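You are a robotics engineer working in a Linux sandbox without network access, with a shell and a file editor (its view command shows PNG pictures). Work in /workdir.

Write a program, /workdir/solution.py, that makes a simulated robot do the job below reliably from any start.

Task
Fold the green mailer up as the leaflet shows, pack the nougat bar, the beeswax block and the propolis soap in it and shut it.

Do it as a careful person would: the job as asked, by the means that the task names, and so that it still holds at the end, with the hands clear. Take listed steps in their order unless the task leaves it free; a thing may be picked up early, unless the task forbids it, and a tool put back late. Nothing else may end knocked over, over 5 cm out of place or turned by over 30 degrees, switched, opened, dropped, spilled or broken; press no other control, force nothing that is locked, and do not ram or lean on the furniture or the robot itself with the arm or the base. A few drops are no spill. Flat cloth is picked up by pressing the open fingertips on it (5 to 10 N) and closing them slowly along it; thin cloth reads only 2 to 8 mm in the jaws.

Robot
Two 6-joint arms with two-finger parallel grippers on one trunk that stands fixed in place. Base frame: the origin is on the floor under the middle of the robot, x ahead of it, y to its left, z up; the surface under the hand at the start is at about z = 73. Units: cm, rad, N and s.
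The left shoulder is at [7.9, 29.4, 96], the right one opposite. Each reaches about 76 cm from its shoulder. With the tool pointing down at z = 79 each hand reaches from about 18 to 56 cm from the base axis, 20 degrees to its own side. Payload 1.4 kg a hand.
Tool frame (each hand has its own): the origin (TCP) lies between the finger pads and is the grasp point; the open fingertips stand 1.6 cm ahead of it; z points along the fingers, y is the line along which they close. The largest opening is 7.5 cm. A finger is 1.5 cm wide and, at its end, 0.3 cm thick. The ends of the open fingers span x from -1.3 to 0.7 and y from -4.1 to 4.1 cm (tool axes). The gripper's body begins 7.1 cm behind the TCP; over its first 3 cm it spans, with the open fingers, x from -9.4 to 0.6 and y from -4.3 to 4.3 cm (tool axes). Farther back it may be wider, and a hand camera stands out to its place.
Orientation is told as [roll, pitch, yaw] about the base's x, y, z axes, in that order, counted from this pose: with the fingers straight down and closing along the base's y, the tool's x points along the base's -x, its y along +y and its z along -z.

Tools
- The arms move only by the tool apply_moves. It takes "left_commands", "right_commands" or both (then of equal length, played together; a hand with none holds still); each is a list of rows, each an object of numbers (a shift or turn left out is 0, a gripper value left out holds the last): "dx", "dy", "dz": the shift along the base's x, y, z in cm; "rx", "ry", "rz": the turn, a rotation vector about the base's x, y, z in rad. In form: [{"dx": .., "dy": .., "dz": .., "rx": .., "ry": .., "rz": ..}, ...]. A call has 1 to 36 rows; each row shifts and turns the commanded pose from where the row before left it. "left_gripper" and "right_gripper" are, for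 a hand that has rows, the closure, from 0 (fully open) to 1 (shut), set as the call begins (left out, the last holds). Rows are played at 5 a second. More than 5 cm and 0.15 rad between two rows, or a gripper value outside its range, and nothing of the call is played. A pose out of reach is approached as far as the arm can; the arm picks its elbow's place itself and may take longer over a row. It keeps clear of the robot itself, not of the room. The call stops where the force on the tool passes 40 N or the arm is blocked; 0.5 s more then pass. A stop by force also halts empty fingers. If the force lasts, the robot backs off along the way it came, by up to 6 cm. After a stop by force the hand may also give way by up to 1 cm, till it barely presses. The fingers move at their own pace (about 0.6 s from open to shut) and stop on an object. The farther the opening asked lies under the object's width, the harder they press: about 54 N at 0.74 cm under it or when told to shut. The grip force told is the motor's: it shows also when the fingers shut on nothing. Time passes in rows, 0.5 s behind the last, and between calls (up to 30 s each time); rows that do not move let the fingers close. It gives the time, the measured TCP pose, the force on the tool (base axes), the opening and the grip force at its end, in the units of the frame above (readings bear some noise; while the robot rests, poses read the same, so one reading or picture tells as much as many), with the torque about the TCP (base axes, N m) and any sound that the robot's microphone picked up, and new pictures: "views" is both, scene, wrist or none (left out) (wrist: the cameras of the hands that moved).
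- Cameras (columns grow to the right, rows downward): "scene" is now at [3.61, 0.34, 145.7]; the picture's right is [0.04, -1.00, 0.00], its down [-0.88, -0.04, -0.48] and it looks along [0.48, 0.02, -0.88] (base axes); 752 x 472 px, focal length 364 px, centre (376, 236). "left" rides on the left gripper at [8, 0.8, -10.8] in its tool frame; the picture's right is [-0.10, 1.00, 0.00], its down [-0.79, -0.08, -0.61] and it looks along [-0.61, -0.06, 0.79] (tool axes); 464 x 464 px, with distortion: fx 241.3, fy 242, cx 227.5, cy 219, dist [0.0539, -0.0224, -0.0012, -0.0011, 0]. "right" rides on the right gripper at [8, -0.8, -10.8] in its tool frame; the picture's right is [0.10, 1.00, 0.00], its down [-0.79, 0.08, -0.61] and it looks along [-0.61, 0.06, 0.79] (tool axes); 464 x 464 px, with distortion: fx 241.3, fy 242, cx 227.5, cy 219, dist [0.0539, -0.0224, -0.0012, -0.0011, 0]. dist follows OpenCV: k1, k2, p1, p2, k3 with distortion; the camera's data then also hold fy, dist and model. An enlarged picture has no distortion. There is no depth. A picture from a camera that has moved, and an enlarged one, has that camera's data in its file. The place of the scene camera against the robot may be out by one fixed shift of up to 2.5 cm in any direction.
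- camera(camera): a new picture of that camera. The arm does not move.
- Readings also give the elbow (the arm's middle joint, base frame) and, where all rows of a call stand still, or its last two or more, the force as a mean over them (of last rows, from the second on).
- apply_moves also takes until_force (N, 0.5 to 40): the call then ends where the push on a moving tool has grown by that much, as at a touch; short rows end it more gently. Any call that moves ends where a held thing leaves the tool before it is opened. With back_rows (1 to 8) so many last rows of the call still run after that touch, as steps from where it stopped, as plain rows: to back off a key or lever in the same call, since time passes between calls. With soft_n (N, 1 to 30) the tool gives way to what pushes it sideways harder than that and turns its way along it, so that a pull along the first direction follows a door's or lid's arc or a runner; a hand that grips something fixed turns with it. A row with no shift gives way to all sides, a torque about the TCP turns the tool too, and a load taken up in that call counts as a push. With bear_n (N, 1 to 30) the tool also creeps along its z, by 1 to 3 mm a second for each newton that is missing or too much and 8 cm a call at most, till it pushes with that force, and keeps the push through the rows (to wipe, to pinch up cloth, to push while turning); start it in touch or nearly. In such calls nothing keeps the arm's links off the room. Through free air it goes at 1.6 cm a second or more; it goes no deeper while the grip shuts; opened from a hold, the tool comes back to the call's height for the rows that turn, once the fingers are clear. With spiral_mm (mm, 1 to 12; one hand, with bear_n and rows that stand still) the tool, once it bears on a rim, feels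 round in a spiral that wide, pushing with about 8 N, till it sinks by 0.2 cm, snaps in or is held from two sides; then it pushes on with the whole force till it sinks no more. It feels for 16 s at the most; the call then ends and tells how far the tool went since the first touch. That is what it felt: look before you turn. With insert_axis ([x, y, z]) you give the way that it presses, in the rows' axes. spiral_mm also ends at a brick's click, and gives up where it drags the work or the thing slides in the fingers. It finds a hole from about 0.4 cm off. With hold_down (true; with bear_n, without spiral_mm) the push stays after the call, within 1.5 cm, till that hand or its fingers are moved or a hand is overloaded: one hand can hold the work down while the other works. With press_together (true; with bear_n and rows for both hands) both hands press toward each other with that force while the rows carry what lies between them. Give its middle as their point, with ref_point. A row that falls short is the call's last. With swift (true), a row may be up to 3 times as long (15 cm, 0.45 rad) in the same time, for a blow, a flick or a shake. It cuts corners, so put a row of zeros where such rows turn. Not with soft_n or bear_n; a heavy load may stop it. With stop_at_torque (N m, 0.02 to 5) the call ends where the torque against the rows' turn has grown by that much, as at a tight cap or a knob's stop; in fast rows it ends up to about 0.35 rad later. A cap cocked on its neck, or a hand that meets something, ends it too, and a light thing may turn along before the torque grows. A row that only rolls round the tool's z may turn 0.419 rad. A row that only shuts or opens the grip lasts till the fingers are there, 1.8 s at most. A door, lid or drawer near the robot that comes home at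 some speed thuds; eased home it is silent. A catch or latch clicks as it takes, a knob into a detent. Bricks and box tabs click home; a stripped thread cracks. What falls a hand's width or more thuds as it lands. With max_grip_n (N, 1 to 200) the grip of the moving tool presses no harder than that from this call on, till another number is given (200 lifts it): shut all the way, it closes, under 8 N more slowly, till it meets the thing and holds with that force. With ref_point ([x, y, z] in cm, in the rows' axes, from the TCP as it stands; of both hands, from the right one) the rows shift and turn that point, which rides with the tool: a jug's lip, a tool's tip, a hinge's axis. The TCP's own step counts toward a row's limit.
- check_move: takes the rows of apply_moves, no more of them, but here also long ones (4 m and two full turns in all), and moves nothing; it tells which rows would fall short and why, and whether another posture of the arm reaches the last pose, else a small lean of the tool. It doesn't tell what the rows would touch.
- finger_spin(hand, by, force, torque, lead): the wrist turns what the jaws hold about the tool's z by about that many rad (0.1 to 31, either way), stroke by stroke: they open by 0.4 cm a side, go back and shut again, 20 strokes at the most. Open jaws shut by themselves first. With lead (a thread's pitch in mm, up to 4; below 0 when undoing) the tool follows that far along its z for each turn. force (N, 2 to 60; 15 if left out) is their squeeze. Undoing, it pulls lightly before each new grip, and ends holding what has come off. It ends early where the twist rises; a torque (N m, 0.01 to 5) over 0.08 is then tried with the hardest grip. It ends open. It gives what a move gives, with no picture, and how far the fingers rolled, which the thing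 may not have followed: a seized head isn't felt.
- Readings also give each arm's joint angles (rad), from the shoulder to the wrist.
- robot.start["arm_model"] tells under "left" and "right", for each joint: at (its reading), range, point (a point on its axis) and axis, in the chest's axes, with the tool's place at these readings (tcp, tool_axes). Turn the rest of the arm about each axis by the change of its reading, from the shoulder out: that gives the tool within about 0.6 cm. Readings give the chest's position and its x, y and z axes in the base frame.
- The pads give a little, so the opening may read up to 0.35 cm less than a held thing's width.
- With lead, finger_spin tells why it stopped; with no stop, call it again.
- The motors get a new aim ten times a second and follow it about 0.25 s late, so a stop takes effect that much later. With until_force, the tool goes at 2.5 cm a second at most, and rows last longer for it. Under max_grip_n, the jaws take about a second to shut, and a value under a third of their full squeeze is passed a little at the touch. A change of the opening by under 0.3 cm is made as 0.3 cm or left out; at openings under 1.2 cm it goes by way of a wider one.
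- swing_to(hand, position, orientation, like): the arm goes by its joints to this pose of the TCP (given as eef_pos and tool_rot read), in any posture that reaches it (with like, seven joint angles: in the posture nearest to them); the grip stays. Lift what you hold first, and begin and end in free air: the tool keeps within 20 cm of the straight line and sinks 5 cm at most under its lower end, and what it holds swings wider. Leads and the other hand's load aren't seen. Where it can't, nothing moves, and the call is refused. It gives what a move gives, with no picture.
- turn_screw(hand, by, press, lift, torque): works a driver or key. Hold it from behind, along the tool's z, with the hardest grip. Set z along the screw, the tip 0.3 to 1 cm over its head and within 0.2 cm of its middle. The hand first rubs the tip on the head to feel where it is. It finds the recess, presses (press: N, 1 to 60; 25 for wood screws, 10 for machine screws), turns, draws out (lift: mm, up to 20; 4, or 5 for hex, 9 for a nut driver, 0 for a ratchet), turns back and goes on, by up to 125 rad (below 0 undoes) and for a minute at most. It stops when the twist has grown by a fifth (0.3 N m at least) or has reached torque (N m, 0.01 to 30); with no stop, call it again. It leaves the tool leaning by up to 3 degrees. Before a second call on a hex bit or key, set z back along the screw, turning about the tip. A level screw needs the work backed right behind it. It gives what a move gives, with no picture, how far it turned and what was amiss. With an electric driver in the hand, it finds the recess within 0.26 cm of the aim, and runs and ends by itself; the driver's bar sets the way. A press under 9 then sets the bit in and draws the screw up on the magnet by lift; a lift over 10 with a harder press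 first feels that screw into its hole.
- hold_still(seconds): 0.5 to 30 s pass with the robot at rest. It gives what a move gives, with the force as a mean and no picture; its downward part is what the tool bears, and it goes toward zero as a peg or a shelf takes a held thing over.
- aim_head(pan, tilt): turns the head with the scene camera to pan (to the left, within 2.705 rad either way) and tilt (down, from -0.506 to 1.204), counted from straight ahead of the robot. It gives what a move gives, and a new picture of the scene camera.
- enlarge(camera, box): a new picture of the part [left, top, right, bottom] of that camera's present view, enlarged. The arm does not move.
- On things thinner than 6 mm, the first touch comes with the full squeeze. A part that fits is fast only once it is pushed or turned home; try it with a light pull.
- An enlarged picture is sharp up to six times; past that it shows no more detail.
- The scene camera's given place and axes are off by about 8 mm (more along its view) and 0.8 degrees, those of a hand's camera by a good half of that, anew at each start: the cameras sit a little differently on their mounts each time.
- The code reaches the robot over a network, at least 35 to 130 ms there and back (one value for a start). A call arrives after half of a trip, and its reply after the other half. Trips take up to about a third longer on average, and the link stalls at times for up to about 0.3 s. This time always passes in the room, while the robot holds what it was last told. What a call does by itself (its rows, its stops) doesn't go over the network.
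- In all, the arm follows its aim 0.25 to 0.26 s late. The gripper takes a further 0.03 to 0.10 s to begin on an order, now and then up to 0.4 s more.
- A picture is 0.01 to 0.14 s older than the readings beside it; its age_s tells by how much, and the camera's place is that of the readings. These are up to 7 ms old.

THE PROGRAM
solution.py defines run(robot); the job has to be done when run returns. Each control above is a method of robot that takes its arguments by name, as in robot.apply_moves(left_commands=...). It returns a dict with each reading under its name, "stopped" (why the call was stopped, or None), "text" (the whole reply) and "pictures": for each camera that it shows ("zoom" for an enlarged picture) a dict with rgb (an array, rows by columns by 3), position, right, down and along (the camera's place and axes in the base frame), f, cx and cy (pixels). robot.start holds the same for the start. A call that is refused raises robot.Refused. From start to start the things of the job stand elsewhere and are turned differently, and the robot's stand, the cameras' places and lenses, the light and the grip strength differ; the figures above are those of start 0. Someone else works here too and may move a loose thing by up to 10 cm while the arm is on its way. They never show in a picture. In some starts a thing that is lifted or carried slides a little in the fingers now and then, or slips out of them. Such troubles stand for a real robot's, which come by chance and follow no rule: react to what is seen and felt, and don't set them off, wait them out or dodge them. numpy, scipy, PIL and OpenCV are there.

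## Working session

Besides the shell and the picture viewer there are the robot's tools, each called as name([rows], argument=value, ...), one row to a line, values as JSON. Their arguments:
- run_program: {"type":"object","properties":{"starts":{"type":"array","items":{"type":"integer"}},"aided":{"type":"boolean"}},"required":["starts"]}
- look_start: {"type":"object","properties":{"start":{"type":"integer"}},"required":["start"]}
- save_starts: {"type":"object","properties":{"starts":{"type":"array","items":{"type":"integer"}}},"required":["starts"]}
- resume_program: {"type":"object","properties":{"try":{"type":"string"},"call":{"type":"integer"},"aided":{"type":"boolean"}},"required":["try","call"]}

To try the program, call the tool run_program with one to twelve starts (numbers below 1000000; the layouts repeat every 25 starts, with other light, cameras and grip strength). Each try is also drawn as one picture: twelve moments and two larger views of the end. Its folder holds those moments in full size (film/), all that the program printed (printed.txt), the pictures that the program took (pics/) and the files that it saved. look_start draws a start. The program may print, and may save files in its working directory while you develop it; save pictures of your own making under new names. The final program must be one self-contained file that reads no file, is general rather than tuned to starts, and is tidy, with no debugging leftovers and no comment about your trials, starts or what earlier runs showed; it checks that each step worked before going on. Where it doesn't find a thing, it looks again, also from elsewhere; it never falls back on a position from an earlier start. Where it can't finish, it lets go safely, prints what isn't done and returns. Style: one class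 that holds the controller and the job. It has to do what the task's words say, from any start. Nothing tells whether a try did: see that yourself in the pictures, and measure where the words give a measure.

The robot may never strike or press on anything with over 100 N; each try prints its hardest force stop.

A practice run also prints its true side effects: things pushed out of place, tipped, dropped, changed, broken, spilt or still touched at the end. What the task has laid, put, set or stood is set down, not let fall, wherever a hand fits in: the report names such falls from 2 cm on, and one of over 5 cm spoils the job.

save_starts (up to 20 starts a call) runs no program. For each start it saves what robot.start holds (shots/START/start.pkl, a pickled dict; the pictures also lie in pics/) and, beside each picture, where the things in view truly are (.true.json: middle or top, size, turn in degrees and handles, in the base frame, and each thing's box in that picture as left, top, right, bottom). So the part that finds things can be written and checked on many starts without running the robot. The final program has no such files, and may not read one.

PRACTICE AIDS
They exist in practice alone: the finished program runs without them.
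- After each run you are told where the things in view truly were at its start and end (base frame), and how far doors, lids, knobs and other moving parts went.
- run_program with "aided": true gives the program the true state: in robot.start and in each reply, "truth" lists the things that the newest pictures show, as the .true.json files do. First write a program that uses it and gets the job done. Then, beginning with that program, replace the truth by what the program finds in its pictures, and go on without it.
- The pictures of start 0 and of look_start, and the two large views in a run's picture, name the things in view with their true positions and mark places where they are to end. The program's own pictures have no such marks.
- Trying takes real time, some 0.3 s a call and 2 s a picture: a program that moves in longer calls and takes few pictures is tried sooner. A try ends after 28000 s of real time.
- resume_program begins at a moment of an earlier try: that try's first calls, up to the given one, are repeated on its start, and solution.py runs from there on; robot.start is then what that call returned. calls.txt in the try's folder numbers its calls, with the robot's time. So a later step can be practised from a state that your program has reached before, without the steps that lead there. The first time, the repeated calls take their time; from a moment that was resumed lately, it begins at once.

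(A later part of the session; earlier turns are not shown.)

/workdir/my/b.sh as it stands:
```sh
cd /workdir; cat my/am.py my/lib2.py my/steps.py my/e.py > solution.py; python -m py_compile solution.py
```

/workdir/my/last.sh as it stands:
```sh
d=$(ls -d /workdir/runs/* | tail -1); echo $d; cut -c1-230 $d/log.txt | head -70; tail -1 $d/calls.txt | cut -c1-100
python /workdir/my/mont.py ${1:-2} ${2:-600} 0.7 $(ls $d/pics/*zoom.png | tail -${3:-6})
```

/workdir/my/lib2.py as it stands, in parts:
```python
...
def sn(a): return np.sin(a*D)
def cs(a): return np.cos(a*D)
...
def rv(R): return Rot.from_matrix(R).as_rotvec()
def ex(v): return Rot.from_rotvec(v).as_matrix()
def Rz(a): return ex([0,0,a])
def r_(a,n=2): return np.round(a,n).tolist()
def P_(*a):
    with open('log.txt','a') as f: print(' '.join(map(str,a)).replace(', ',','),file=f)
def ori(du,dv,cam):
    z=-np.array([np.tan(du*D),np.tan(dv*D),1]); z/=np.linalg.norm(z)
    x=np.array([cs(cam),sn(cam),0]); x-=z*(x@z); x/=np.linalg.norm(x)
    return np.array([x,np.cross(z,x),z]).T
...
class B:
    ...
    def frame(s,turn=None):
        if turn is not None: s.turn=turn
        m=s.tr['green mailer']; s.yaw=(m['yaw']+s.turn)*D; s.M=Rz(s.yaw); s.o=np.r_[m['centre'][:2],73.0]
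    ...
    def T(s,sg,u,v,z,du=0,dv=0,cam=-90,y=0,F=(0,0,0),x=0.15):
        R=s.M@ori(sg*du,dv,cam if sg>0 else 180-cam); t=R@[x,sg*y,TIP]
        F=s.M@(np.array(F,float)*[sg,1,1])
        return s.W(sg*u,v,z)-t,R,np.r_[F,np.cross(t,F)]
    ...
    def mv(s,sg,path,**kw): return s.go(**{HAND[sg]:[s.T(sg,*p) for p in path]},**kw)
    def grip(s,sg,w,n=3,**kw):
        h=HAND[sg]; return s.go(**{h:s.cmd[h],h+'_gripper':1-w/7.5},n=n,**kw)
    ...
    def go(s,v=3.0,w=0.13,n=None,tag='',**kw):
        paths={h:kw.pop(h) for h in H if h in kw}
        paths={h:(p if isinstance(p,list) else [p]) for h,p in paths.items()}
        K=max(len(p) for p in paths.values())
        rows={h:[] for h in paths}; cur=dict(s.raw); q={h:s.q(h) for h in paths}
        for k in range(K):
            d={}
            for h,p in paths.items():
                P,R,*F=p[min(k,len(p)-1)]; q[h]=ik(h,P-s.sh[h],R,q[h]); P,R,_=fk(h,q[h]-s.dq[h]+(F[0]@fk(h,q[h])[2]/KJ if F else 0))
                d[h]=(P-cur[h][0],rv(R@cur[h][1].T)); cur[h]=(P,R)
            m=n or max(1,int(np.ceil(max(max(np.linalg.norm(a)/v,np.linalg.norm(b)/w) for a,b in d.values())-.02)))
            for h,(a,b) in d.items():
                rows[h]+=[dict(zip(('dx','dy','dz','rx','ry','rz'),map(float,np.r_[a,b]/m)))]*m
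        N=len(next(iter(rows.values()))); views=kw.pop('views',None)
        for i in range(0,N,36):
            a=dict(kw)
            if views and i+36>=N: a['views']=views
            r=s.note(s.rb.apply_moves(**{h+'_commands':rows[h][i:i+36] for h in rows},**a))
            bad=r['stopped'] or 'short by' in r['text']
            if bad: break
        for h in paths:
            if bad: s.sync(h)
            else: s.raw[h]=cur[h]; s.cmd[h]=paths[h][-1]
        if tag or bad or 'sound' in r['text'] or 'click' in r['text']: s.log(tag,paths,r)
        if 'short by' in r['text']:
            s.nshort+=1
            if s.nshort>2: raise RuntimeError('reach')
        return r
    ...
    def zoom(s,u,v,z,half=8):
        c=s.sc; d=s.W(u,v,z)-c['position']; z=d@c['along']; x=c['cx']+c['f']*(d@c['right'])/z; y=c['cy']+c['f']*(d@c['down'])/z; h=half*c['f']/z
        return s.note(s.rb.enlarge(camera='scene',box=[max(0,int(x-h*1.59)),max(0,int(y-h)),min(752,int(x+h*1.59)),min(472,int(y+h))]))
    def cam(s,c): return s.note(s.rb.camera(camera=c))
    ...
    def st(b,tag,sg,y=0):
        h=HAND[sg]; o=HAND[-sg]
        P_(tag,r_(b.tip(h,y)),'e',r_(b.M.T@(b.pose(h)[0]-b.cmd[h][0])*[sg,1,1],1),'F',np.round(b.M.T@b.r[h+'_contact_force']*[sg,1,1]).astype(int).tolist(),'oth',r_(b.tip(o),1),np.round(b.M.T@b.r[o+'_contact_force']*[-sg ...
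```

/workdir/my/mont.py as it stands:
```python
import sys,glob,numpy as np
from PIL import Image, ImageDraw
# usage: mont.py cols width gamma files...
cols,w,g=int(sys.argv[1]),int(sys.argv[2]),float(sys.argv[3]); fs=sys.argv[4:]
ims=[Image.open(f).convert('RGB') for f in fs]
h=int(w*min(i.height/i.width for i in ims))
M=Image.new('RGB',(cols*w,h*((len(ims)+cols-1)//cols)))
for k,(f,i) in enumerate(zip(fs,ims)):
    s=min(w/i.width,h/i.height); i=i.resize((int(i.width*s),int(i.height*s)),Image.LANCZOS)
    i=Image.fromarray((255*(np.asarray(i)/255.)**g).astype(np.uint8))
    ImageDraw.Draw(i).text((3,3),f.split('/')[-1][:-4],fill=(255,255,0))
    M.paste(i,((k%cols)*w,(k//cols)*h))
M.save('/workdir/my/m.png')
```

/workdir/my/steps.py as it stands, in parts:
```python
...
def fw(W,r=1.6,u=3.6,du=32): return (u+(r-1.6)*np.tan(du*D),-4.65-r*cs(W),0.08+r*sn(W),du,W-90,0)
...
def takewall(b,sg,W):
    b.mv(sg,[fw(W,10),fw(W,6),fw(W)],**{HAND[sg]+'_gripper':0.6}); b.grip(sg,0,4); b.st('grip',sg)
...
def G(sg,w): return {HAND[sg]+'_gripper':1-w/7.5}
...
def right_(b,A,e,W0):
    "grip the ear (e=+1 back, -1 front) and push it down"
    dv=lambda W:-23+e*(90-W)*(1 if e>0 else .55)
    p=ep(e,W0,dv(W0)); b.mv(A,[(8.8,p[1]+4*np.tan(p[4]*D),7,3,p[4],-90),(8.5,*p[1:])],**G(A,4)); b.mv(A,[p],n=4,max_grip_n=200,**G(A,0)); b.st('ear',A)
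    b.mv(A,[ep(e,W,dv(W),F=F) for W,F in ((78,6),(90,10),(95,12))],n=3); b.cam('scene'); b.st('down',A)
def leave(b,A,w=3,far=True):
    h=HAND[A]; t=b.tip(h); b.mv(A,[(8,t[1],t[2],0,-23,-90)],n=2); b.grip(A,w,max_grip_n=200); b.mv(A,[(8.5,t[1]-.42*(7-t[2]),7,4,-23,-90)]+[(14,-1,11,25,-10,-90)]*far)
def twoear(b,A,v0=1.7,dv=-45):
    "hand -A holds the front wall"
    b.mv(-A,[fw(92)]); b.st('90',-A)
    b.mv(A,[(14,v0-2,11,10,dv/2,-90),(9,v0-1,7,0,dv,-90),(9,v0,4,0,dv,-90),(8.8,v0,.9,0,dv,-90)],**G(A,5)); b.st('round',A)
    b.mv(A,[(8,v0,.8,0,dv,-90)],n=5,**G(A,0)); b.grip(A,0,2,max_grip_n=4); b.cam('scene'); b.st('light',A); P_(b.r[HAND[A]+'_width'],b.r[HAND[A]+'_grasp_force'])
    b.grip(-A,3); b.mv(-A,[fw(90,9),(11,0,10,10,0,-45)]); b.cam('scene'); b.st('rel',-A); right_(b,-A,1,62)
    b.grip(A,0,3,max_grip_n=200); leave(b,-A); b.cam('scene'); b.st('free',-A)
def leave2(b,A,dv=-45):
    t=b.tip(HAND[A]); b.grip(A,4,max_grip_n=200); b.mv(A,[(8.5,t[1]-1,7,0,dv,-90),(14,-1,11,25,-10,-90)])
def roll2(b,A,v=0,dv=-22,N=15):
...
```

```bash
cd /workdir; bash my/last.sh 2 700 4
```

```text
/workdir/runs/060_start15
90 [3.44,-4.4,1.74] e [-0.2,0.2,0.1] F [0,0,2] oth [19.0,-2.0,10.7] [0,1,-2] | M[0.2,0.2,0.4] 0 t1 B=61 F=91 Lbe=64 Lfe=85 Lo=37 Rbe=69 Rfe=85 Ro=34
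round [8.82,1.83,1.19] e [0.0,0.1,0.3] F [1,-2,3] oth [3.5,-4.4,1.7] [0,-1,1] | M[0.2,0.3,0.3] 0 t1 B=61 F=91 Lbe=64 Lfe=85 Lo=37 Rbe=69 Rfe=73 Ro=4
light [8.09,1.89,1.21] e [0.1,0.2,0.4] F [2,-1,1] oth [3.4,-4.4,1.7] [-1,1,0] | M[0.3,0.3,0.3] 1 t1 B=61 F=91 Lbe=64 Lfe=85 Lo=37 Rbe=89 Rfe=89 Ro=20
0.26 7.8
rel [10.86,-0.07,10.02] e [-0.1,-0.1,0.0] F [1,-5,-1] oth [8.1,1.9,1.2] [1,-1,2] | M[0.2,0.3,0.3] 0 t1 B=61 F=74 Lbe=64 Lfe=75 Rbe=89 Rfe=88 Ro=20
ear [7.85,2.7,3.04] e [-0.1,-0.1,0.1] F [2,-2,0] oth [7.9,1.8,1.1] [1,1,-1] | M[0.0,0.4,0.3] -1 t1 B=61? F=74? Lbe=92 Lfe=75 Lo=37 Rbe=88 Rfe=86 Ro=20
down [7.87,1.07,1.06] e [-0.1,-0.4,-0.4] F [-1,2,7] oth [8.1,1.4,0.8] [0,0,-1] | M[0.2,0.1,0.2] 0 t1 B=92 F=74? Lbe=91 Lfe=75 Lo=37 Rbe=89 Rfe=88 Ro=12
free [13.95,-1.09,10.92] e [-0.0,-0.1,-0.1] F [-1,-1,-2] oth [8.1,1.3,0.8] [1,0,1] | M[0.0,0.5,0.2] -3 t1 B=91 F=71 Lfe=75 Rbe=87 Rfe=86 Ro=20
pinch [7.8,0.13,1.61] e [-0.2,0.1,-0.1] F [-1,1,-1] oth [8.1,1.4,0.9] [2,1,0] | M[0.2,0.0,0.4] 1 t0 B=92 F=69? Lbe=90 Lfe=90 Li=112 Lo=90 Lt=68 Rbe=89 Rfe=88 Ro=19
0.87 18.5
1.0 [7.76,0.03,1.25] e [-0.1,0.0,0.2] F [4,-2,5] oth [8.2,1.3,0.8] [1,-2,0] | M[0.3,0.0,0.3] 1 t1 B=91 F=69? Lbe=90 Lfe=90 Li=113 Lo=90 Lt=67 Rbe=88 Rfe=87 Ro=19
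0.5 [7.84,0.09,1.12] e [-0.1,0.1,0.6] F [5,-6,18] oth [8.2,1.3,0.8] [2,0,0] | M[0.3,0.0,0.2] 1 t1 B=92 F=69? Lbe=90 Lfe=90 Li=113 Lo=90 Lt=67 Rbe=88 Rfe=87 Ro=19
0 [7.85,0.12,0.96] e [-0.1,0.1,1.0] F [4,-5,23] oth [8.2,1.3,0.8] [1,-1,-1] | M[0.3,0.0,0.2] 1 t1 B=92 F=69? Lbe=90 Lfe=90 Li=113 Lo=90 Lt=67 Rbe=88 Rfe=87 Ro=19
free [13.61,-1.15,11.13] e [0.0,0.1,0.1] F [0,-3,-1] oth [8.1,0.4,1.1] [0,0,2] | M[0.0,0.0,0.1] 0 t0 B=90 F=67 Lbe=90 Lfe=90 Li=114 Lo=90 Lt=66 Rfe=72
pinch [8.11,0.02,1.83] e [0.2,0.0,0.1] F [-2,3,-5] oth [8.0,0.3,1.2] [-2,0,3] | M[0.2,-0.2,0.3] -1 t1 B=85 F=67? Lbe=90 Lfe=90 Li=115 Lo=90 Lt=65 Rbe=89 Rfe=89 Ri=112 Ro=90 Rt=68
0.9 18.7
1.0 [8.06,-0.01,1.45] e [0.2,-0.0,0.4] F [4,-5,6] oth [8.0,0.3,1.2] [-1,1,1] | M[0.2,-0.2,0.2] -1 t0 B=85 F=67? Lbe=90 Lfe=90 Li=116 Lo=90 Lt=64 Rbe=90 Rfe=90 Ri=113 Ro=90 Rt=67
0.5 [8.1,-0.05,1.31] e [0.2,-0.0,0.8] F [3,-4,17] oth [8.0,0.3,1.2] [-1,0,0] | M[0.2,-0.2,0.2] -1 t0 B=85 F=67? Lbe=90 Lfe=90 Li=116 Lo=90 Lt=64 Rbe=90 Rfe=90 Ri=113 Ro=90 Rt=67
0 [8.12,-0.04,1.16] e [0.2,-0.0,1.2] F [4,-7,26] oth [8.0,0.3,1.1] [-1,0,1] | M[0.2,-0.2,0.2] -1 t0 B=85 F=67? Lbe=90 Lfe=90 Li=116 Lo=90 Lt=64 Rbe=90 Rfe=90 Ri=112 Ro=90 Rt=68
free [14.07,-0.94,11.23] e [0.1,0.1,0.2] F [0,-2,0] oth [13.9,-1.1,10.9] [0,-4,0] | M[-7.3,-1.9,12.4] -2 t25 B=80 F=66 Lbe=88 Lfe=87 Li=91 Lo=85 Lt=47 L=-20 Rbe=78 Ro=51 Rt=38
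206 271.9 s enlarge
```

```bash
cd /workdir
python - <<'E'
from PIL import Image
a=Image.open('start0/pics/000_right.png'); print(a.size)
b=Image.open('shots/3/pics/000_left.png')
W=Image.new('RGB',(1400,700))
W.paste(a.crop((60,200,410,464)).resize((700,528),Image.LANCZOS),(0,0)); W.paste(b.crop((60,200,410,464)).resize((700,528),Image.LANCZOS),(700,0))
W.crop((0,0,1400,528)).save('my/m.png')
E
```

```text
(464, 464)
```

View /workdir/my/m.png

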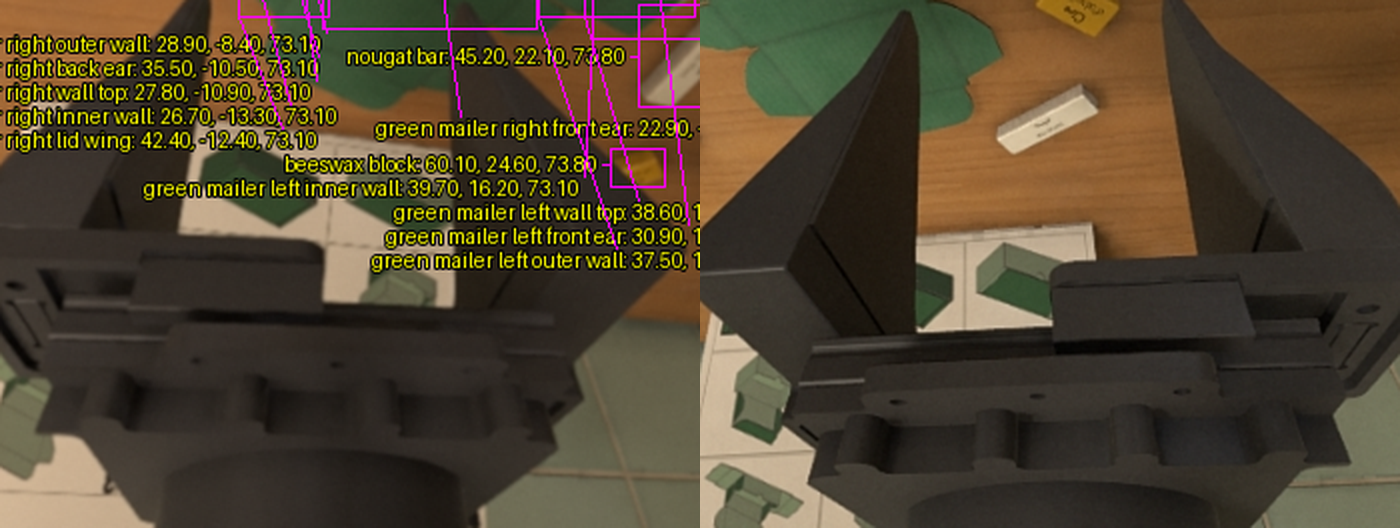

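```bash
cd /workdir; cat > my/e.py <<'E'
def run(robot):
    b=B(robot); b.frame(0); a=40
    er=b.M@[cs(a),0,sn(a)]; ev=b.M[:,1]; n=np.cross(er,ev); o=b.W(8.32,0,.14)
    def pose(r,v,beta):
        R=ex(n*beta*D)@b.M@ori(90-a,0,-90); return o+r*er+v*ev-R@[0,0,1.7],R
    def probe(r,v,beta):
        b.go(right=pose(r,v,beta),right_gripper=1-1.6/7.5); b.grip(1,0,4,max_grip_n=200); P,R=b.pose('right'); t=P+R@[0,0,1.7]-o
        P_(beta,r_([t@er,t@ev,t@n]),r_([R[:,2]@er,R[:,2]@ev]),b.r['right_width'],b.r['right_grasp_force']); b.grip(1,1.6,2)
    b.go(right=[pose(14,-3,0),pose(8,-3,0)],right_gripper=.7)
    for d in (-1,.3,.7,1.1,1.5,1.9,2.4,3): probe(5.6,-4.3-d,0)
    b.zoom(12,-2,4,8)
    b.go(right=[pose(13,-3,0),pose(13,0,-45),pose(8,3,-45)])
    for d in (.5,1,1.4,1.8,2.2,2.6,3): probe(9-d*1.0-.5,4.15+d,-45)
    b.zoom(12,2,4,8)
E
bash my/b.sh
```

```text
(no output)
```

resume_program(try="058_start15", call=149, aided=true)

```text
start 15: the program ran to its end; ended at 256 s after 50 calls; force stops 0; side effects: parcel front is still touched; picture: runs/061_start15/film.png
truly, at the start (base frame, cm): green mailer middle [45.6, -4.2, 73.1], turned -12.0 degrees; nougat bar middle [41.9, 25.3, 73.8], turned 0.0 degrees; green mailer inside top [45.6, -3.8, 73.3], turned -12.0 degrees; beeswax block middle [56.5, 21.8, 73.8], turned 171.0 degrees; propolis soap middle [33.4, -20.3, 73.9], turned -162.0 degrees; green mailer left front ear middle [34.4, -8.9, 73.1], turned to -0.0 degrees (shut 90.0, open 0.0); green mailer front wall middle [44.1, -11.0, 73.1], turned to 0.0 degrees (shut 90.0, open 0.0); green mailer left outer wall middle [35.0, -2.0, 73.1], turned to -0.0 degrees (shut 90.0, open 0.0); green mailer left wall top middle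 [32.3, -1.5, 73.1], turned to -0.0 degrees (shut 90.0, open 0.0); green mailer left inner wall middle [29.7, -0.9, 73.1], turned to 0.0 degrees (shut 90.0, open 0.0); green mailer right front ear middle [53.9, -12.9, 73.1], turned to -0.0 degrees (shut 90.0, open 0.0); green mailer left lid wing middle [39.7, 11.4, 73.1], turned to 0.0 degrees (shut 90.0, open 0.0); green mailer left back ear middle [37.2, 4.6, 73.1], turned to 0.0 degrees (shut 90.0, open 0.0); green mailer back wall middle [47.0, 2.8, 73.1], turned to -0.0 degrees (shut 90.0, open 0.0); green mailer right outer wall middle [56.1, -6.3, 73.1], turned to -0.0 degrees (shut 90.0, open 0.0); green mailer right wall top middle [58.8, -6.9, 73.1], turned to -0.0 degrees (shut 90.0, open 0.0)
truly, at the end (base frame, cm): green mailer middle [39.3, -0.4, 73.2], turned -88.0 degrees; beeswax block middle [56.5, 21.8, 73.8], turned 171.0 degrees; propolis soap middle [33.0, -20.4, 73.9], turned -159.0 degrees; green mailer front wall middle [34.1, -0.6, 75.6], turned to 74.0 degrees (shut 90.0, open 0.0); green mailer left front ear middle [35.7, 8.0, 75.9], turned to 75.0 degrees (shut 90.0, open 0.0); green mailer right back ear middle [43.8, -9.0, 76.1], turned to 68.8 degrees (shut 90.0, open 0.0); green mailer right inner wall middle [39.8, -14.7, 78.3], turned to 0.3 degrees (shut 90.0, open 0.0); green mailer right wall top middle [39.7, -12.7, 76.6], turned to 0.2 degrees (shut 90.0, open 0.0); green mailer right lid wing middle [50.0, -9.0, 80.4], turned to 0.0 degrees (shut 90.0, open 0.0); green mailer right outer wall middle [39.6, -10.6, 74.8], turned to 39.9 degrees (shut 90.0, open 0.0); green mailer left outer wall middle [39.1, 9.7, 74.8], turned to 40.7 degrees (shut 90.0, open 0.0); green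 mailer left wall top middle [39.0, 11.8, 76.6], turned to 1.3 degrees (shut 90.0, open 0.0); green mailer right front ear middle [36.1, -9.1, 76.0], turned to 71.7 degrees (shut 90.0, open 0.0); green mailer left back ear middle [43.3, 8.5, 76.0], turned to 64.5 degrees (shut 90.0, open 0.0); green mailer left inner wall middle [39.0, 13.7, 78.4], turned to 1.4 degrees (shut 90.0, open 0.0); green mailer back wall middle [45.2, -0.3, 75.3], turned to 60.7 degrees (shut 90.0, open 0.0)
truly, parts that move: green mailer left front ear turns from 90 (shut) to 0 (open) degrees: -0 at the start, -0 to 75 on the way, 75 at the end; green mailer front wall turns from 90 (shut) to 0 (open) degrees: 0 at the start, 0 to 74.8 on the way, 74 at the end; green mailer left outer wall turns from 90 (shut) to 0 (open) degrees: -0 at the start, -0 to 40.8 on the way, 40.7 at the end; green mailer left wall top turns from 90 (shut) to 0 (open) degrees: -0 at the start, -0 to 1.4 on the way, 1.3 at the end; green mailer left inner wall turns from 90 (shut) to 0 (open) degrees: 0 at the start, 0 to 1.4 on the way, 1.4 at the end; green mailer right front ear turns from 90 (shut) to 0 (open) degrees: -0 at the start, -0 to 71.7 on the way, 71.7 at the end; green mailer left lid wing turns from 90 (shut) to 0 (open) degrees: 0 at the start, 0 to 0 on the way, 0 at the end; green mailer left back ear turns from 90 (shut) to 0 (open) degrees: 0 at the start, 0 to 64.5 on the way, 64.5 at the end
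```

```bash
cd /workdir; bash my/last.sh 2 700 2
```

```text
/workdir/runs/061_start15
0 [5.73,-3.5,0.02] [-1.0,-0.0] 0.2 59.9
0 [5.71,-4.72,0.04] [-1.0,-0.0] 0.2 60.0
0 [5.76,-5.09,0.08] [-1.0,-0.0] 0.2 59.3
0 [5.82,-5.49,0.03] [-1.0,-0.01] 0.17 60.0
0 [5.81,-5.95,0.09] [-1.0,-0.01] 0.12 60.0
0 [5.78,-6.35,0.04] [-1.0,-0.01] 0.09 60.2
0 [5.8,-6.85,0.15] [-1.0,-0.01] 0.06 60.3
0 [5.78,-7.36,0.08] [-1.0,-0.01] 0.0 58.4
-45 [8.14,4.56,0.05] [-0.71,0.7] 0.2 59.4
-45 [7.7,5.08,0.04] [-0.71,0.7] 0.2 60.0
-45 [7.28,5.38,0.0] [-0.71,0.7] 0.2 59.8
-45 [6.91,5.94,0.12] [-0.71,0.7] 0.17 60.1
-45 [6.49,6.28,0.03] [-0.71,0.7] 0.09 59.9
-45 [6.1,6.64,-0.01] [-0.71,0.7] 0.06 60.2
-45 [5.69,7.04,0.08] [-0.71,0.7] 0.0 58.2
199 256.4 s enlarge
```

```bash
cd /workdir
python - <<'E'
s=open('/workdir/my/steps.py').read()
a=s.index('def twoear'); c=s.index('def leave2')
s=s[:a]+'''def twoear(b,A,dv=-45):
    "hand -A holds the front wall and then the ears; A rights the walls"
    b.mv(A,[(12,1,10,10,0,-90)]); right_(b,A,1,62); b.frame()
    b.grip(-A,3); b.mv(-A,[fw(75,9),(13,-2,10,15,-30,-60),(9,.6,7,0,dv,-90),(9,1.6,4,0,dv,-90),(8.8,1.6,.8,0,dv,-90)],**G(-A,5)); b.st('round',-A)
    b.mv(-A,[(8,1.6,.7,0,dv,-90)],n=4,**G(-A,.7)); b.mv(-A,[(8,.7,.7,0,dv,-90)],n=3); b.grip(-A,0,3); b.grip(-A,0,2,max_grip_n=4); b.st('light',-A); P_(b.r[HAND[-A]+'_width'],b.r[HAND[-A]+'_grasp_force'])
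    leave(b,A,4,False); b.mv(A,[(12,-4,11,25,-15,-30)]); b.cam('scene'); b.st('rel',A); b.frame()
    takewall(b,A,72); b.mv(A,[fw(82),fw(93)],n=3); b.cam('scene'); b.st('90',A)
    b.grip(-A,0,3,max_grip_n=200); b.grip(A,3); b.mv(A,[fw(90,9),(16,-2,10,30,0,-60)]); b.cam('scene'); b.st('free',A)
'''+s[c:]
open('/workdir/my/steps.py','w').write(s)
E
cat > my/e.py <<'E'
def run(robot):
    b=B(robot); b.frame(0)
    twoear(b,1); b.zoom(0,0,2,12); b.frame()
    if not min(b.tr['back wall']['now'],b.tr['front wall']['now'])>84: return
    roll2(b,1); b.zoom(0,0,2,12)
    leave2(b,-1); b.zoom(0,0,2,12); b.frame(); b.st('free',-1)
    roll2(b,-1)
    leave(b,1,4); leave(b,-1,4); b.cam('scene'); b.st('free',1); b.zoom(0,0,2,12)
E
bash my/b.sh
```

```text
(no output)
```

resume_program(try="058_start15", call=149, aided=true)

```text
start 15: the program ran to its end; ended at 284 s after 64 calls; force stops 0; side effects: parcel left side is still touched; parcel left inner is still touched; picture: runs/062_start15/film.png
truly, at the start (base frame, cm): green mailer middle [45.6, -4.2, 73.1], turned -12.0 degrees; nougat bar middle [41.9, 25.3, 73.8], turned 0.0 degrees; green mailer inside top [45.6, -3.8, 73.3], turned -12.0 degrees; beeswax block middle [56.5, 21.8, 73.8], turned 171.0 degrees; propolis soap middle [33.4, -20.3, 73.9], turned -162.0 degrees; green mailer left front ear middle [34.4, -8.9, 73.1], turned to -0.0 degrees (shut 90.0, open 0.0); green mailer front wall middle [44.1, -11.0, 73.1], turned to 0.0 degrees (shut 90.0, open 0.0); green mailer left outer wall middle [35.0, -2.0, 73.1], turned to -0.0 degrees (shut 90.0, open 0.0); green mailer left wall top middle [32.3, -1.5, 73.1], turned to -0.0 degrees (shut 90.0, open 0.0); green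 mailer left inner wall middle [29.7, -0.9, 73.1], turned to 0.0 degrees (shut 90.0, open 0.0); green mailer right front ear middle [53.9, -12.9, 73.1], turned to -0.0 degrees (shut 90.0, open 0.0); green mailer left lid wing middle [39.7, 11.4, 73.1], turned to 0.0 degrees (shut 90.0, open 0.0); green mailer left back ear middle [37.2, 4.6, 73.1], turned to 0.0 degrees (shut 90.0, open 0.0); green mailer back wall middle [47.0, 2.8, 73.1], turned to -0.0 degrees (shut 90.0, open 0.0); green mailer right outer wall middle [56.1, -6.3, 73.1], turned to -0.0 degrees (shut 90.0, open 0.0); green mailer right wall top middle [58.8, -6.9, 73.1], turned to -0.0 degrees (shut 90.0, open 0.0)
truly, at the end (base frame, cm): green mailer middle [34.9, 7.0, 85.3], turned -89.0 degrees; nougat bar middle [41.9, 25.3, 73.8], turned 0.0 degrees; green mailer inside top [35.3, 7.0, 85.4], turned -89.0 degrees; beeswax block middle [56.5, 21.8, 73.8], turned 171.0 degrees; propolis soap middle [33.0, -20.4, 73.9], turned -159.0 degrees; green mailer left back ear middle [38.5, 15.2, 84.5], turned to 87.6 degrees (shut 90.0, open 0.0); green mailer left inner wall middle [35.7, 14.5, 87.0], turned to 93.9 degrees (shut 90.0, open 0.0); green mailer left outer wall middle [35.3, 15.9, 84.9], turned to 83.6 degrees (shut 90.0, open 0.0); green mailer left wall top middle [36.0, 16.8, 87.4], turned to 39.0 degrees (shut 90.0, open 0.0); green mailer left front ear middle [31.9, 15.8, 86.3], turned to 86.4 degrees (shut 90.0, open 0.0); green mailer back wall middle [40.4, 7.4, 86.4], turned to 78.9 degrees (shut 90.0, open 0.0); green mailer right inner wall middle [35.4, -7.8, 91.6], turned to -1.5 degrees (shut 90.0, open 0.0); green mailer front wall middle [30.0, 8.0, 88.6], turned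 to 67.6 degrees (shut 90.0, open 0.0); green mailer lid middle [44.5, 9.1, 91.5], turned to -19.7 degrees (shut 90.0, open 0.0); green mailer right wall top middle [35.3, -5.4, 90.4], turned to -1.4 degrees (shut 90.0, open 0.0); green mailer right outer wall middle [35.1, -3.1, 89.1], turned to 11.9 degrees (shut 90.0, open 0.0)
truly, parts that move: green mailer left front ear turns from 90 (shut) to 0 (open) degrees: -0 at the start, -0 to 91.5 on the way, 86.4 at the end; green mailer front wall turns from 90 (shut) to 0 (open) degrees: 0 at the start, 0 to 92.1 on the way, 67.6 at the end; green mailer left outer wall turns from 90 (shut) to 0 (open) degrees: -0 at the start, -0 to 90.6 on the way, 83.6 at the end; green mailer left wall top turns from 90 (shut) to 0 (open) degrees: -0 at the start, -0 to 66 on the way, 39 at the end; green mailer left inner wall turns from 90 (shut) to 0 (open) degrees: 0 at the start, 0 to 117.2 on the way, 93.9 at the end; green mailer right front ear turns from 90 (shut) to 0 (open) degrees: -0 at the start, -0 to 71.7 on the way, 69.9 at the end; green mailer left lid wing turns from 90 (shut) to 0 (open) degrees: 0 at the start, -3.7 to 3 on the way, -1.5 at the end; green mailer left back ear turns from 90 (shut) to 0 (open) degrees: 0 at the start, 0 to 91.5 on the way, 87.6 at the end
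```

```bash
cd /workdir; bash my/last.sh 2 700 4
```

```text
/workdir/runs/062_start15
ear [8.13,2.61,3.21] e [0.1,-0.1,0.2] F [2,-3,2] oth [3.6,-5.0,1.7] [-1,-1,0] | M[0.1,0.1,0.3] 0 t1 B=58 F=74 Lbe=64 Lfe=75 Lo=41 Rbe=89 Rfe=72 Ro=40
down [7.99,1.35,1.5] e [-0.0,-0.2,0.0] F [-1,-1,13] oth [3.7,-5.1,1.7] [0,0,0] | M[0.0,0.0,0.2] -1 t1 B=91 F=74 Lbe=62 Lfe=75 Lo=6 Rbe=89 Rfe=72 Ro=40
round [8.67,1.64,1.02] e [-0.1,0.0,0.2] F [0,-1,1] oth [8.0,1.5,1.5] [0,1,12] | M[0.0,0.0,0.1] 0 t0 B=90 F=72? Lbe=62 Lfe=75 Lo=7 Rbe=89 Rfe=72 Ro=40
light [7.94,0.8,0.75] e [-0.1,0.1,0.0] F [2,0,0] oth [8.0,1.5,1.5] [0,0,10] | M[0.0,0.0,0.2] 0 t0 B=90 F=72? Lbe=91 Lfe=91 Lo=19 Rbe=89 Rfe=72 Ro=40
0.29 7.5
rel [12.08,-4.0,11.17] e [0.1,-0.0,0.2] F [0,0,-2] oth [7.9,1.0,0.9] [0,0,2] | M[0.1,0.1,0.1] 1 t0 B=86 F=70 Lbe=90 Lfe=90 Lo=19 Rfe=72 Ro=35
grip [3.75,-5.25,1.75] e [0.1,-0.1,0.2] F [1,-2,3] oth [8.0,1.0,0.9] [-1,0,1] | M[0.1,-0.0,0.1] 0 t0 B=86 F=71 Lbe=90 Lfe=90 Lo=19 Rbe=78 Rfe=72 Ro=35
90 [3.87,-4.61,1.91] e [0.2,-0.1,0.2] F [2,-4,6] oth [8.0,1.0,0.9] [1,0,3] | M[0.0,0.0,0.2] 0 t0 B=88 F=92 Lbe=90 Lfe=90 Lo=19 Rbe=69 Rfe=70 Ro=4
free [16.03,-2.04,10.06] e [0.0,-0.0,0.1] F [0,-4,1] oth [8.0,1.0,0.8] [-1,1,0] | M[-0.0,-0.1,0.2] 0 t0 B=88 F=92 Lbe=90 Lfe=90 Lo=19 Rfe=70
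pinch [8.11,0.02,1.7] e [0.1,0.0,0.0] F [-2,2,-4] oth [7.8,1.0,0.8] [2,0,0] | M[0.1,-0.1,0.3] 0 t1 B=87 F=92 Lbe=91 Lfe=91 Lo=19 Rbe=90 Rfe=70 Ro=4
0.26 18.8
1.0 [8.09,-0.09,1.34] e [0.2,-0.1,0.3] F [2,-4,6] oth [7.9,1.0,0.8] [0,0,1] | M[0.1,-0.1,0.2] 0 t0 B=87 F=92 Lbe=90 Lfe=90 Lo=19 Rbe=89 Rfe=70 Ro=4
0.5 [8.05,-0.09,1.21] e [0.1,-0.1,0.7] F [3,-5,16] oth [7.9,1.0,0.8] [1,0,0] | M[0.1,-0.1,0.2] 0 t0 B=87 F=92 Lbe=90 Lfe=90 Lo=19 Rbe=90 Rfe=70 Ro=4
0 [8.07,-0.03,1.13] e [0.2,-0.0,1.1] F [2,-7,24] oth [7.9,1.0,0.8] [0,0,0] | M[0.1,-0.1,0.2] 0 t0 B=87 F=92 Lbe=90 Lfe=90 Lo=19 Rbe=92 Rfe=70 Ro=4
free [13.91,-0.98,11.09] e [0.0,-0.0,0.1] F [-1,1,0] oth [8.1,0.0,1.4] [0,-1,2] | M[0.0,0.0,0.2] 0 t0 B=87 F=72 Lfe=75 Rbe=90 Rfe=70 Ro=16
[268.6]  l:[7.18,1.33,1.81] e[0.0,0.0,0.0] F[-2,-2,2] w3.0  STOP stopped in row 3 (left hand): the held thing left the tool; the commanded pose is now the measured one <stopped in r=the held thing left the tool; the commanded pose
pinch [7.63,0.94,1.82] e [-0.3,0.9,0.1] F [-2,5,0] oth [8.3,0.1,1.5] [0,-2,4] | M[0.6,-0.9,0.2] 5 t0 B=84 F=69? Lbe=90 Lfe=90 Li=116 Lo=90 Lt=64 Rbe=93 Rfe=70 Ro=16
0.9 18.4
1.0 [7.64,0.82,1.62] e [-0.2,0.7,0.6] F [2,-2,12] oth [8.3,0.1,1.5] [-1,-1,2] | M[0.6,-0.9,0.1] 5 t0 B=84 F=69? Lbe=90 Lfe=90 Li=116 Lo=90 Lt=64 Rbe=93 Rfe=70 Ro=16
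0.5 [7.71,0.82,1.52] e [-0.2,0.8,1.0] F [4,-4,23] oth [8.3,0.0,1.5] [-1,-1,3] | M[0.6,-1.0,0.1] 5 t0 B=84 F=69? Lbe=90 Lfe=90 Li=116 Lo=90 Lt=64 Rbe=93 Rfe=70 Ro=16
0 [7.8,0.93,1.13] e [-0.1,0.9,1.1] F [4,-3,24] oth [8.3,0.0,1.5] [-1,-2,3] | M[0.6,-1.0,0.1] 5 t0 B=84 F=69? Lbe=90 Lfe=90 Li=116 Lo=90 Lt=64 Rbe=93 Rfe=70 Ro=16
free [14.46,-0.79,11.4] e [0.4,0.2,0.4] F [0,-3,0] oth [14.1,-1.1,10.9] [0,-2,-2] | M[-7.5,-4.1,12.3] -1 t22 B=79 F=68 Lbe=88 Lfe=86 Li=94 Lo=84 Lt=39 L=-20 Ro=12
213 283.7 s enlarge
```

```bash
cd /workdir
python - <<'E'
s=open('/workdir/my/steps.py').read()
s=s.replace("(1 if e>0 else .55)","1").replace("dv=lambda W:-23+","dv=lambda W:-21+")
s=s.replace("b.mv(-A,[(8,.7,.7,0,dv,-90)],n=3)","b.mv(-A,[(8,.5,.7,0,-35,-90)],n=3)")
a=s.index("    leave(b,A,4,False); b.mv(A,[(12,-4"); c=s.index('def leave2')
s=s[:a]+'''    leave(b,A,4,False); b.cam('scene'); b.st('rel',A); b.frame(); right_(b,A,-1,71)
    b.grip(-A,0,3,max_grip_n=200); leave(b,A); b.cam('scene'); b.st('free',A)
'''+s[c:]
s=s.replace("def leave2(b,A,dv=-45)","def leave2(b,A,dv=-35)")
open('/workdir/my/steps.py','w').write(s)
s=open('/workdir/my/lib2.py').read()
s=s.replace("""        if tag or bad or 'sound'""","""        if r['stopped'] and 'held thing' in r['stopped']: P_('slipstop'); return s.go(v=v,w=w,n=2,**{h:paths[h][-1] for h in paths})
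        if tag or bad or 'sound'""")
open('/workdir/my/lib2.py','w').write(s)
E
cat > my/e.py <<'E'
def gaps(b):
    def row(a,c): return dict(zip(('dx','dy','dz','rx','ry','rz'),map(float,np.r_[c[0]-a[0],rv(c[1]@a[1].T)])))
    o,M=b.o.copy(),b.M.copy()
    for x,yw in ((39,0),(44,0),(41,15),(41,25)):
        b.o=np.array([x,0,73.]); b.M=Rz((yw-90)*D); out=[]
        for dl,dr in ((-22,-22),(-35,-22),(-22,-35),(-35,-35),(-35,-42)):
            rows={}
            for h,d in (('left',dl),('right',dr)):
                P=[b.raw[h],b.T(SG[h],16,0,8,10,d)]+[b.T(SG[h],g/2,0,1.5,0,d) for g in (20,18,17,16,15,14,13,12,11)]
                rows[h+'_commands']=[row(p,q) for p,q in zip(P,P[1:])]
            t=b.rb.check_move(**rows)['text']; import re; k=re.findall(r'row (\d+)',t)
            out.append((dl,dr,(0,0,20,18,17,16,15,14,13,12,11)[min(map(int,k))] if k else 0,'meet' in t))
        P_(x,yw,out)
    P_(t[:400]); b.o,b.M=o,M
def run(robot):
    b=B(robot); b.frame(0)
    twoear(b,1); b.zoom(0,0,2,12); b.frame()
    if not min(b.tr['back wall']['now'],b.tr['front wall']['now'])>84: return
    roll2(b,1); b.zoom(0,0,2,12)
    leave2(b,-1); b.zoom(0,0,2,12); b.frame(); b.st('free',-1)
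    roll2(b,-1)
    leave(b,1,4); leave(b,-1,4); b.cam('scene'); b.st('free',1); b.zoom(0,0,2,12); gaps(b)
E
bash my/b.sh
```

```text
(no output)
```

resume_program(try="058_start15", call=149, aided=true)

```text
start 15: the program ran to its end; ended at 283 s after 84 calls; force stops 0; side effects: none; picture: runs/063_start15/film.png
truly, at the start (base frame, cm): green mailer middle [45.6, -4.2, 73.1], turned -12.0 degrees; nougat bar middle [41.9, 25.3, 73.8], turned 0.0 degrees; green mailer inside top [45.6, -3.8, 73.3], turned -12.0 degrees; beeswax block middle [56.5, 21.8, 73.8], turned 171.0 degrees; propolis soap middle [33.4, -20.3, 73.9], turned -162.0 degrees; green mailer left front ear middle [34.4, -8.9, 73.1], turned to -0.0 degrees (shut 90.0, open 0.0); green mailer front wall middle [44.1, -11.0, 73.1], turned to 0.0 degrees (shut 90.0, open 0.0); green mailer left outer wall middle [35.0, -2.0, 73.1], turned to -0.0 degrees (shut 90.0, open 0.0); green mailer left wall top middle [32.3, -1.5, 73.1], turned to -0.0 degrees (shut 90.0, open 0.0); green mailer left inner wall middle [29.7, -0.9, 73.1], turned to 0.0 degrees (shut 90.0, open 0.0); green mailer right front ear middle [53.9, -12.9, 73.1], turned to -0.0 degrees (shut 90.0, open 0.0); green mailer left lid wing middle [39.7, 11.4, 73.1], turned to 0.0 degrees (shut 90.0, open 0.0); green mailer left back ear middle [37.2, 4.6, 73.1], turned to 0.0 degrees (shut 90.0, open 0.0); green mailer back wall middle [47.0, 2.8, 73.1], turned to -0.0 degrees (shut 90.0, open 0.0); green mailer right outer wall middle [56.1, -6.3, 73.1], turned to -0.0 degrees (shut 90.0, open 0.0); green mailer right wall top middle [58.8, -6.9, 73.1], turned to -0.0 degrees (shut 90.0, open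 0.0)
truly, at the end (base frame, cm): green mailer middle [38.8, -0.6, 73.1], turned -88.0 degrees; nougat bar middle [41.9, 25.3, 73.8], turned 0.0 degrees; green mailer inside top [39.2, -0.6, 73.3], turned -88.0 degrees; propolis soap middle [33.0, -20.4, 73.9], turned -159.0 degrees; green mailer left lid wing middle [44.8, 8.5, 82.2], turned to -1.5 degrees (shut 90.0, open 0.0); green mailer right lid wing middle [45.5, -9.2, 82.2], turned to -1.5 degrees (shut 90.0, open 0.0); green mailer right wall top middle [39.1, -8.6, 78.0], turned to 80.7 degrees (shut 90.0, open 0.0); green mailer left wall top middle [38.4, 7.4, 78.0], turned to 87.7 degrees (shut 90.0, open 0.0); green mailer right outer wall middle [39.1, -9.0, 75.6], turned to 89.5 degrees (shut 90.0, open 0.0); green mailer left outer wall middle [38.4, 7.7, 75.6], turned to 89.4 degrees (shut 90.0, open 0.0); green mailer right inner wall middle [39.1, -8.3, 75.7], turned to 98.4 degrees (shut 90.0, open 0.0); green mailer left inner wall middle [38.5, 7.0, 75.7], turned to 91.4 degrees (shut 90.0, open 0.0); green mailer right front ear middle [36.4, -8.7, 75.4], turned to 89.4 degrees (shut 90.0, open 0.0); green mailer left front ear middle [35.7, 7.3, 75.4], turned to 89.3 degrees (shut 90.0, open 0.0); green mailer left back ear middle [41.2, 7.5, 75.4], turned to 89.3 degrees (shut 90.0, open 0.0); green mailer right back ear middle [41.8, -8.5, 75.4], turned to 89.4 degrees (shut 90.0, open 0.0)
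truly, parts that move: green mailer left front ear turns from 90 (shut) to 0 (open) degrees: -0 at the start, -0 to 92.3 on the way, 89.3 at the end; green mailer front wall turns from 90 (shut) to 0 (open) degrees: 0 at the start, 0 to 91.9 on the way, 89.3 at the end; green mailer left outer wall turns from 90 (shut) to 0 (open) degrees: -0 at the start, -0 to 90.5 on the way, 89.4 at the end; green mailer left wall top turns from 90 (shut) to 0 (open) degrees: -0 at the start, -0 to 99.3 on the way, 87.7 at the end; green mailer left inner wall turns from 90 (shut) to 0 (open) degrees: 0 at the start, 0 to 108.9 on the way, 91.4 at the end; green mailer right front ear turns from 90 (shut) to 0 (open) degrees: -0 at the start, -0 to 91.4 on the way, 89.4 at the end; green mailer left lid wing turns from 90 (shut) to 0 (open) degrees: 0 at the start, -2.3 to 0.1 on the way, -1.5 at the end; green mailer left back ear turns from 90 (shut) to 0 (open) degrees: 0 at the start, 0 to 91.7 on the way, 89.3 at the end
```

```bash
cd /workdir; bash my/last.sh 2 700 4
```

```text
/workdir/runs/063_start15
ear [8.17,2.6,3.2] e [0.2,-0.1,0.2] F [3,-4,1] oth [3.5,-5.0,1.7] [1,0,0] | M[0.1,0.1,0.3] 0 t1 B=56 F=74 Lbe=64 Lfe=75 Lo=41 Rbe=89 Rfe=72 Ro=40
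down [7.97,1.39,1.48] e [-0.0,-0.1,0.0] F [0,1,10] oth [3.7,-5.0,1.7] [0,0,-1] | M[0.0,0.0,0.2] -1 t1 B=88 F=74 Lbe=62 Lfe=75 Lo=11 Rbe=89 Rfe=72 Ro=40
round [8.63,1.76,1.07] e [-0.2,0.1,0.3] F [2,-3,2] oth [8.0,1.5,1.5] [0,1,10] | M[0.0,0.0,0.1] 0 t0 B=88 F=72? Lbe=63 Lfe=75 Lo=9 Rbe=89 Rfe=72 Ro=40
light [7.94,0.58,0.71] e [-0.1,0.1,0.0] F [1,-1,0] oth [8.0,1.5,1.5] [1,1,9] | M[0.0,0.0,0.2] 0 t0 B=88 F=72? Lbe=91 Lfe=91 Lo=24 Rbe=89 Rfe=72 Ro=40
0.29 7.3
rel [8.6,-0.91,7.08] e [0.1,-0.1,0.1] F [-2,3,-1] oth [7.9,0.6,0.8] [1,0,0] | M[0.1,0.1,0.2] 1 t0 B=86? F=72? Lbe=90 Lfe=90 Lo=24 Rbe=77 Rfe=72 Ro=34
ear [8.13,-2.49,2.84] e [0.1,-0.1,0.2] F [3,-2,2] oth [7.9,0.7,0.8] [-1,2,0] | M[0.4,0.1,0.1] 0 t0 B=86? F=68 Lbe=89 Lfe=88 Lo=24 Rbe=77 Rfe=91 Ro=33
down [8.21,-1.87,1.63] e [0.2,-0.3,0.2] F [1,-2,13] oth [8.0,0.5,0.7] [0,0,0] | M[0.2,-0.2,0.2] 1 t0 B=86? F=92 Lbe=89 Lfe=89 Lo=24 Rbe=76 Rfe=90 Ro=31
free [13.88,-1.13,11.17] e [-0.1,-0.1,0.2] F [0,2,0] oth [7.9,0.8,0.8] [1,-1,1] | M[0.3,-0.1,0.3] -1 t2 B=85 F=91 Lbe=90 Lfe=90 Lo=24
pinch [7.95,0.0,1.84] e [-0.0,-0.0,0.1] F [-2,1,-3] oth [8.2,0.4,0.7] [2,0,0] | M[-0.1,-0.2,0.3] 1 t1 B=85? F=91 Lbe=91 Lfe=90 Lo=24 Rbe=90 Rfe=90 Ri=111 Ro=90 Rt=69
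0.9 18.8
1.0 [7.93,-0.09,1.55] e [0.0,-0.1,0.5] F [1,-3,6] oth [8.2,0.4,0.7] [1,1,0] | M[-0.1,-0.3,0.2] 1 t0 B=85? F=91 Lbe=90 Lfe=90 Lo=24 Rbe=90 Rfe=90 Ri=111 Ro=90 Rt=69
0.5 [7.98,-0.07,1.38] e [0.1,-0.1,0.9] F [0,-2,20] oth [8.3,0.3,0.7] [0,-1,0] | M[-0.1,-0.3,0.2] 1 t0 B=85? F=91 Lbe=90 Lfe=90 Lo=24 Rbe=90 Rfe=90 Ri=109 Ro=90 Rt=71
[249.4]  r:[8.0,-0.05,1.2] e[0.1,-0.1,1.2] F[1,-5,24] w0.9  <heard=click> | M[-0.1,-0.3,0.2] 1 t0 B=85? F=91 Lbe=90 Lfe=90 Lo=24 Rbe=90 Rfe=90 Ri=100 Ro=90 Rt=81
0 [8.0,-0.05,1.2] e [0.1,-0.1,1.2] F [1,-5,24] oth [8.3,0.3,0.7] [0,0,1] | M[-0.1,-0.3,0.2] 1 t0 B=85? F=91 Lbe=90 Lfe=90 Lo=24 Rbe=90 Rfe=90 Ri=100 Ro=90 Rt=81
free [13.69,-0.43,11.02] e [-0.0,0.0,0.0] F [-1,1,0] oth [8.1,0.2,1.5] [-1,0,0] | M[0.0,0.0,0.2] 0 t0 B=88 F=91 Rbe=89 Rfe=89 Ri=99 Ro=90 Rt=81
pinch [7.95,0.03,1.62] e [0.1,0.0,-0.1] F [-3,2,-4] oth [8.2,0.0,1.5] [-1,0,2] | M[0.2,-0.2,0.2] 0 t0 B=88? F=89 Lbe=89 Lfe=89 Li=109 Lo=90 Lt=72 Rbe=89 Rfe=89 Ri=99 Ro=90 Rt=81
0.9 18.8
1.0 [8.04,-0.08,1.5] e [0.2,-0.1,0.5] F [1,-4,9] oth [8.1,0.1,1.5] [-1,1,0] | M[0.1,-0.2,0.2] 1 t0 B=88? F=89 Lbe=89 Lfe=89 Li=109 Lo=90 Lt=72 Rbe=89 Rfe=89 Ri=99 Ro=90 Rt=81
0.5 [8.08,-0.11,1.32] e [0.2,-0.1,0.8] F [4,-6,20] oth [8.1,0.1,1.5] [0,0,0] | M[0.1,-0.2,0.2] 1 t0 B=88? F=89 Lbe=89 Lfe=89 Li=100 Lo=90 Lt=80 Rbe=89 Rfe=89 Ri=99 Ro=90 Rt=81
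[272.4]  l:[8.12,0.02,0.91] e[-0.3,0.0,0.9] F[-3,-5,22] w0.9  <heard=click> | M[0.1,-0.2,0.2] 0 t0 B=88? F=89 Lbe=89 Lfe=89 Li=92 Lo=90 Lt=88 Rbe=89 Rfe=89 Ri=99 Ro=90 Rt=81
0 [8.12,0.02,0.91] e [0.3,0.0,0.9] F [3,-5,22] oth [8.2,0.1,1.5] [1,-1,0] | M[0.1,-0.2,0.2] 0 t0 B=88? F=89 Lbe=89 Lfe=89 Li=92 Lo=90 Lt=88 Rbe=89 Rfe=89 Ri=99 Ro=90 Rt=81
free [14.05,-1.16,11.27] e [0.0,-0.2,0.3] F [0,-1,0] oth [13.8,-0.9,11.2] [1,-2,0] | M[0.1,-0.2,0.1] 0 t0 B=89? F=89? Lbe=89 Lfe=89 Li=91 Lo=89 Lt=88 Rbe=89 Rfe=89 Ri=98 Ro=90 Rt=81
39 0 [(-22,-22,14,True),(-35,-22,0,False),(-22,-35,0,False),(-35,-35,0,False),(-35,-42,0,False)]
44 0 [(-22,-22,0,False),(-35,-22,0,False),(-22,-35,11,True),(-35,-35,0,False),(-35,-42,12,True)]
41 15 [(-22,-22,12,True),(-35,-22,0,False),(-22,-35,13,True),(-35,-35,12,True),(-35,-42,0,False)]
41 25 [(-22,-22,0,False),(-35,-22,0,False),(-22,-35,12,True),(-35,-35,0,False),(-35,-42,0,False)]
every row is in reach
233 283.0 s check_move
```

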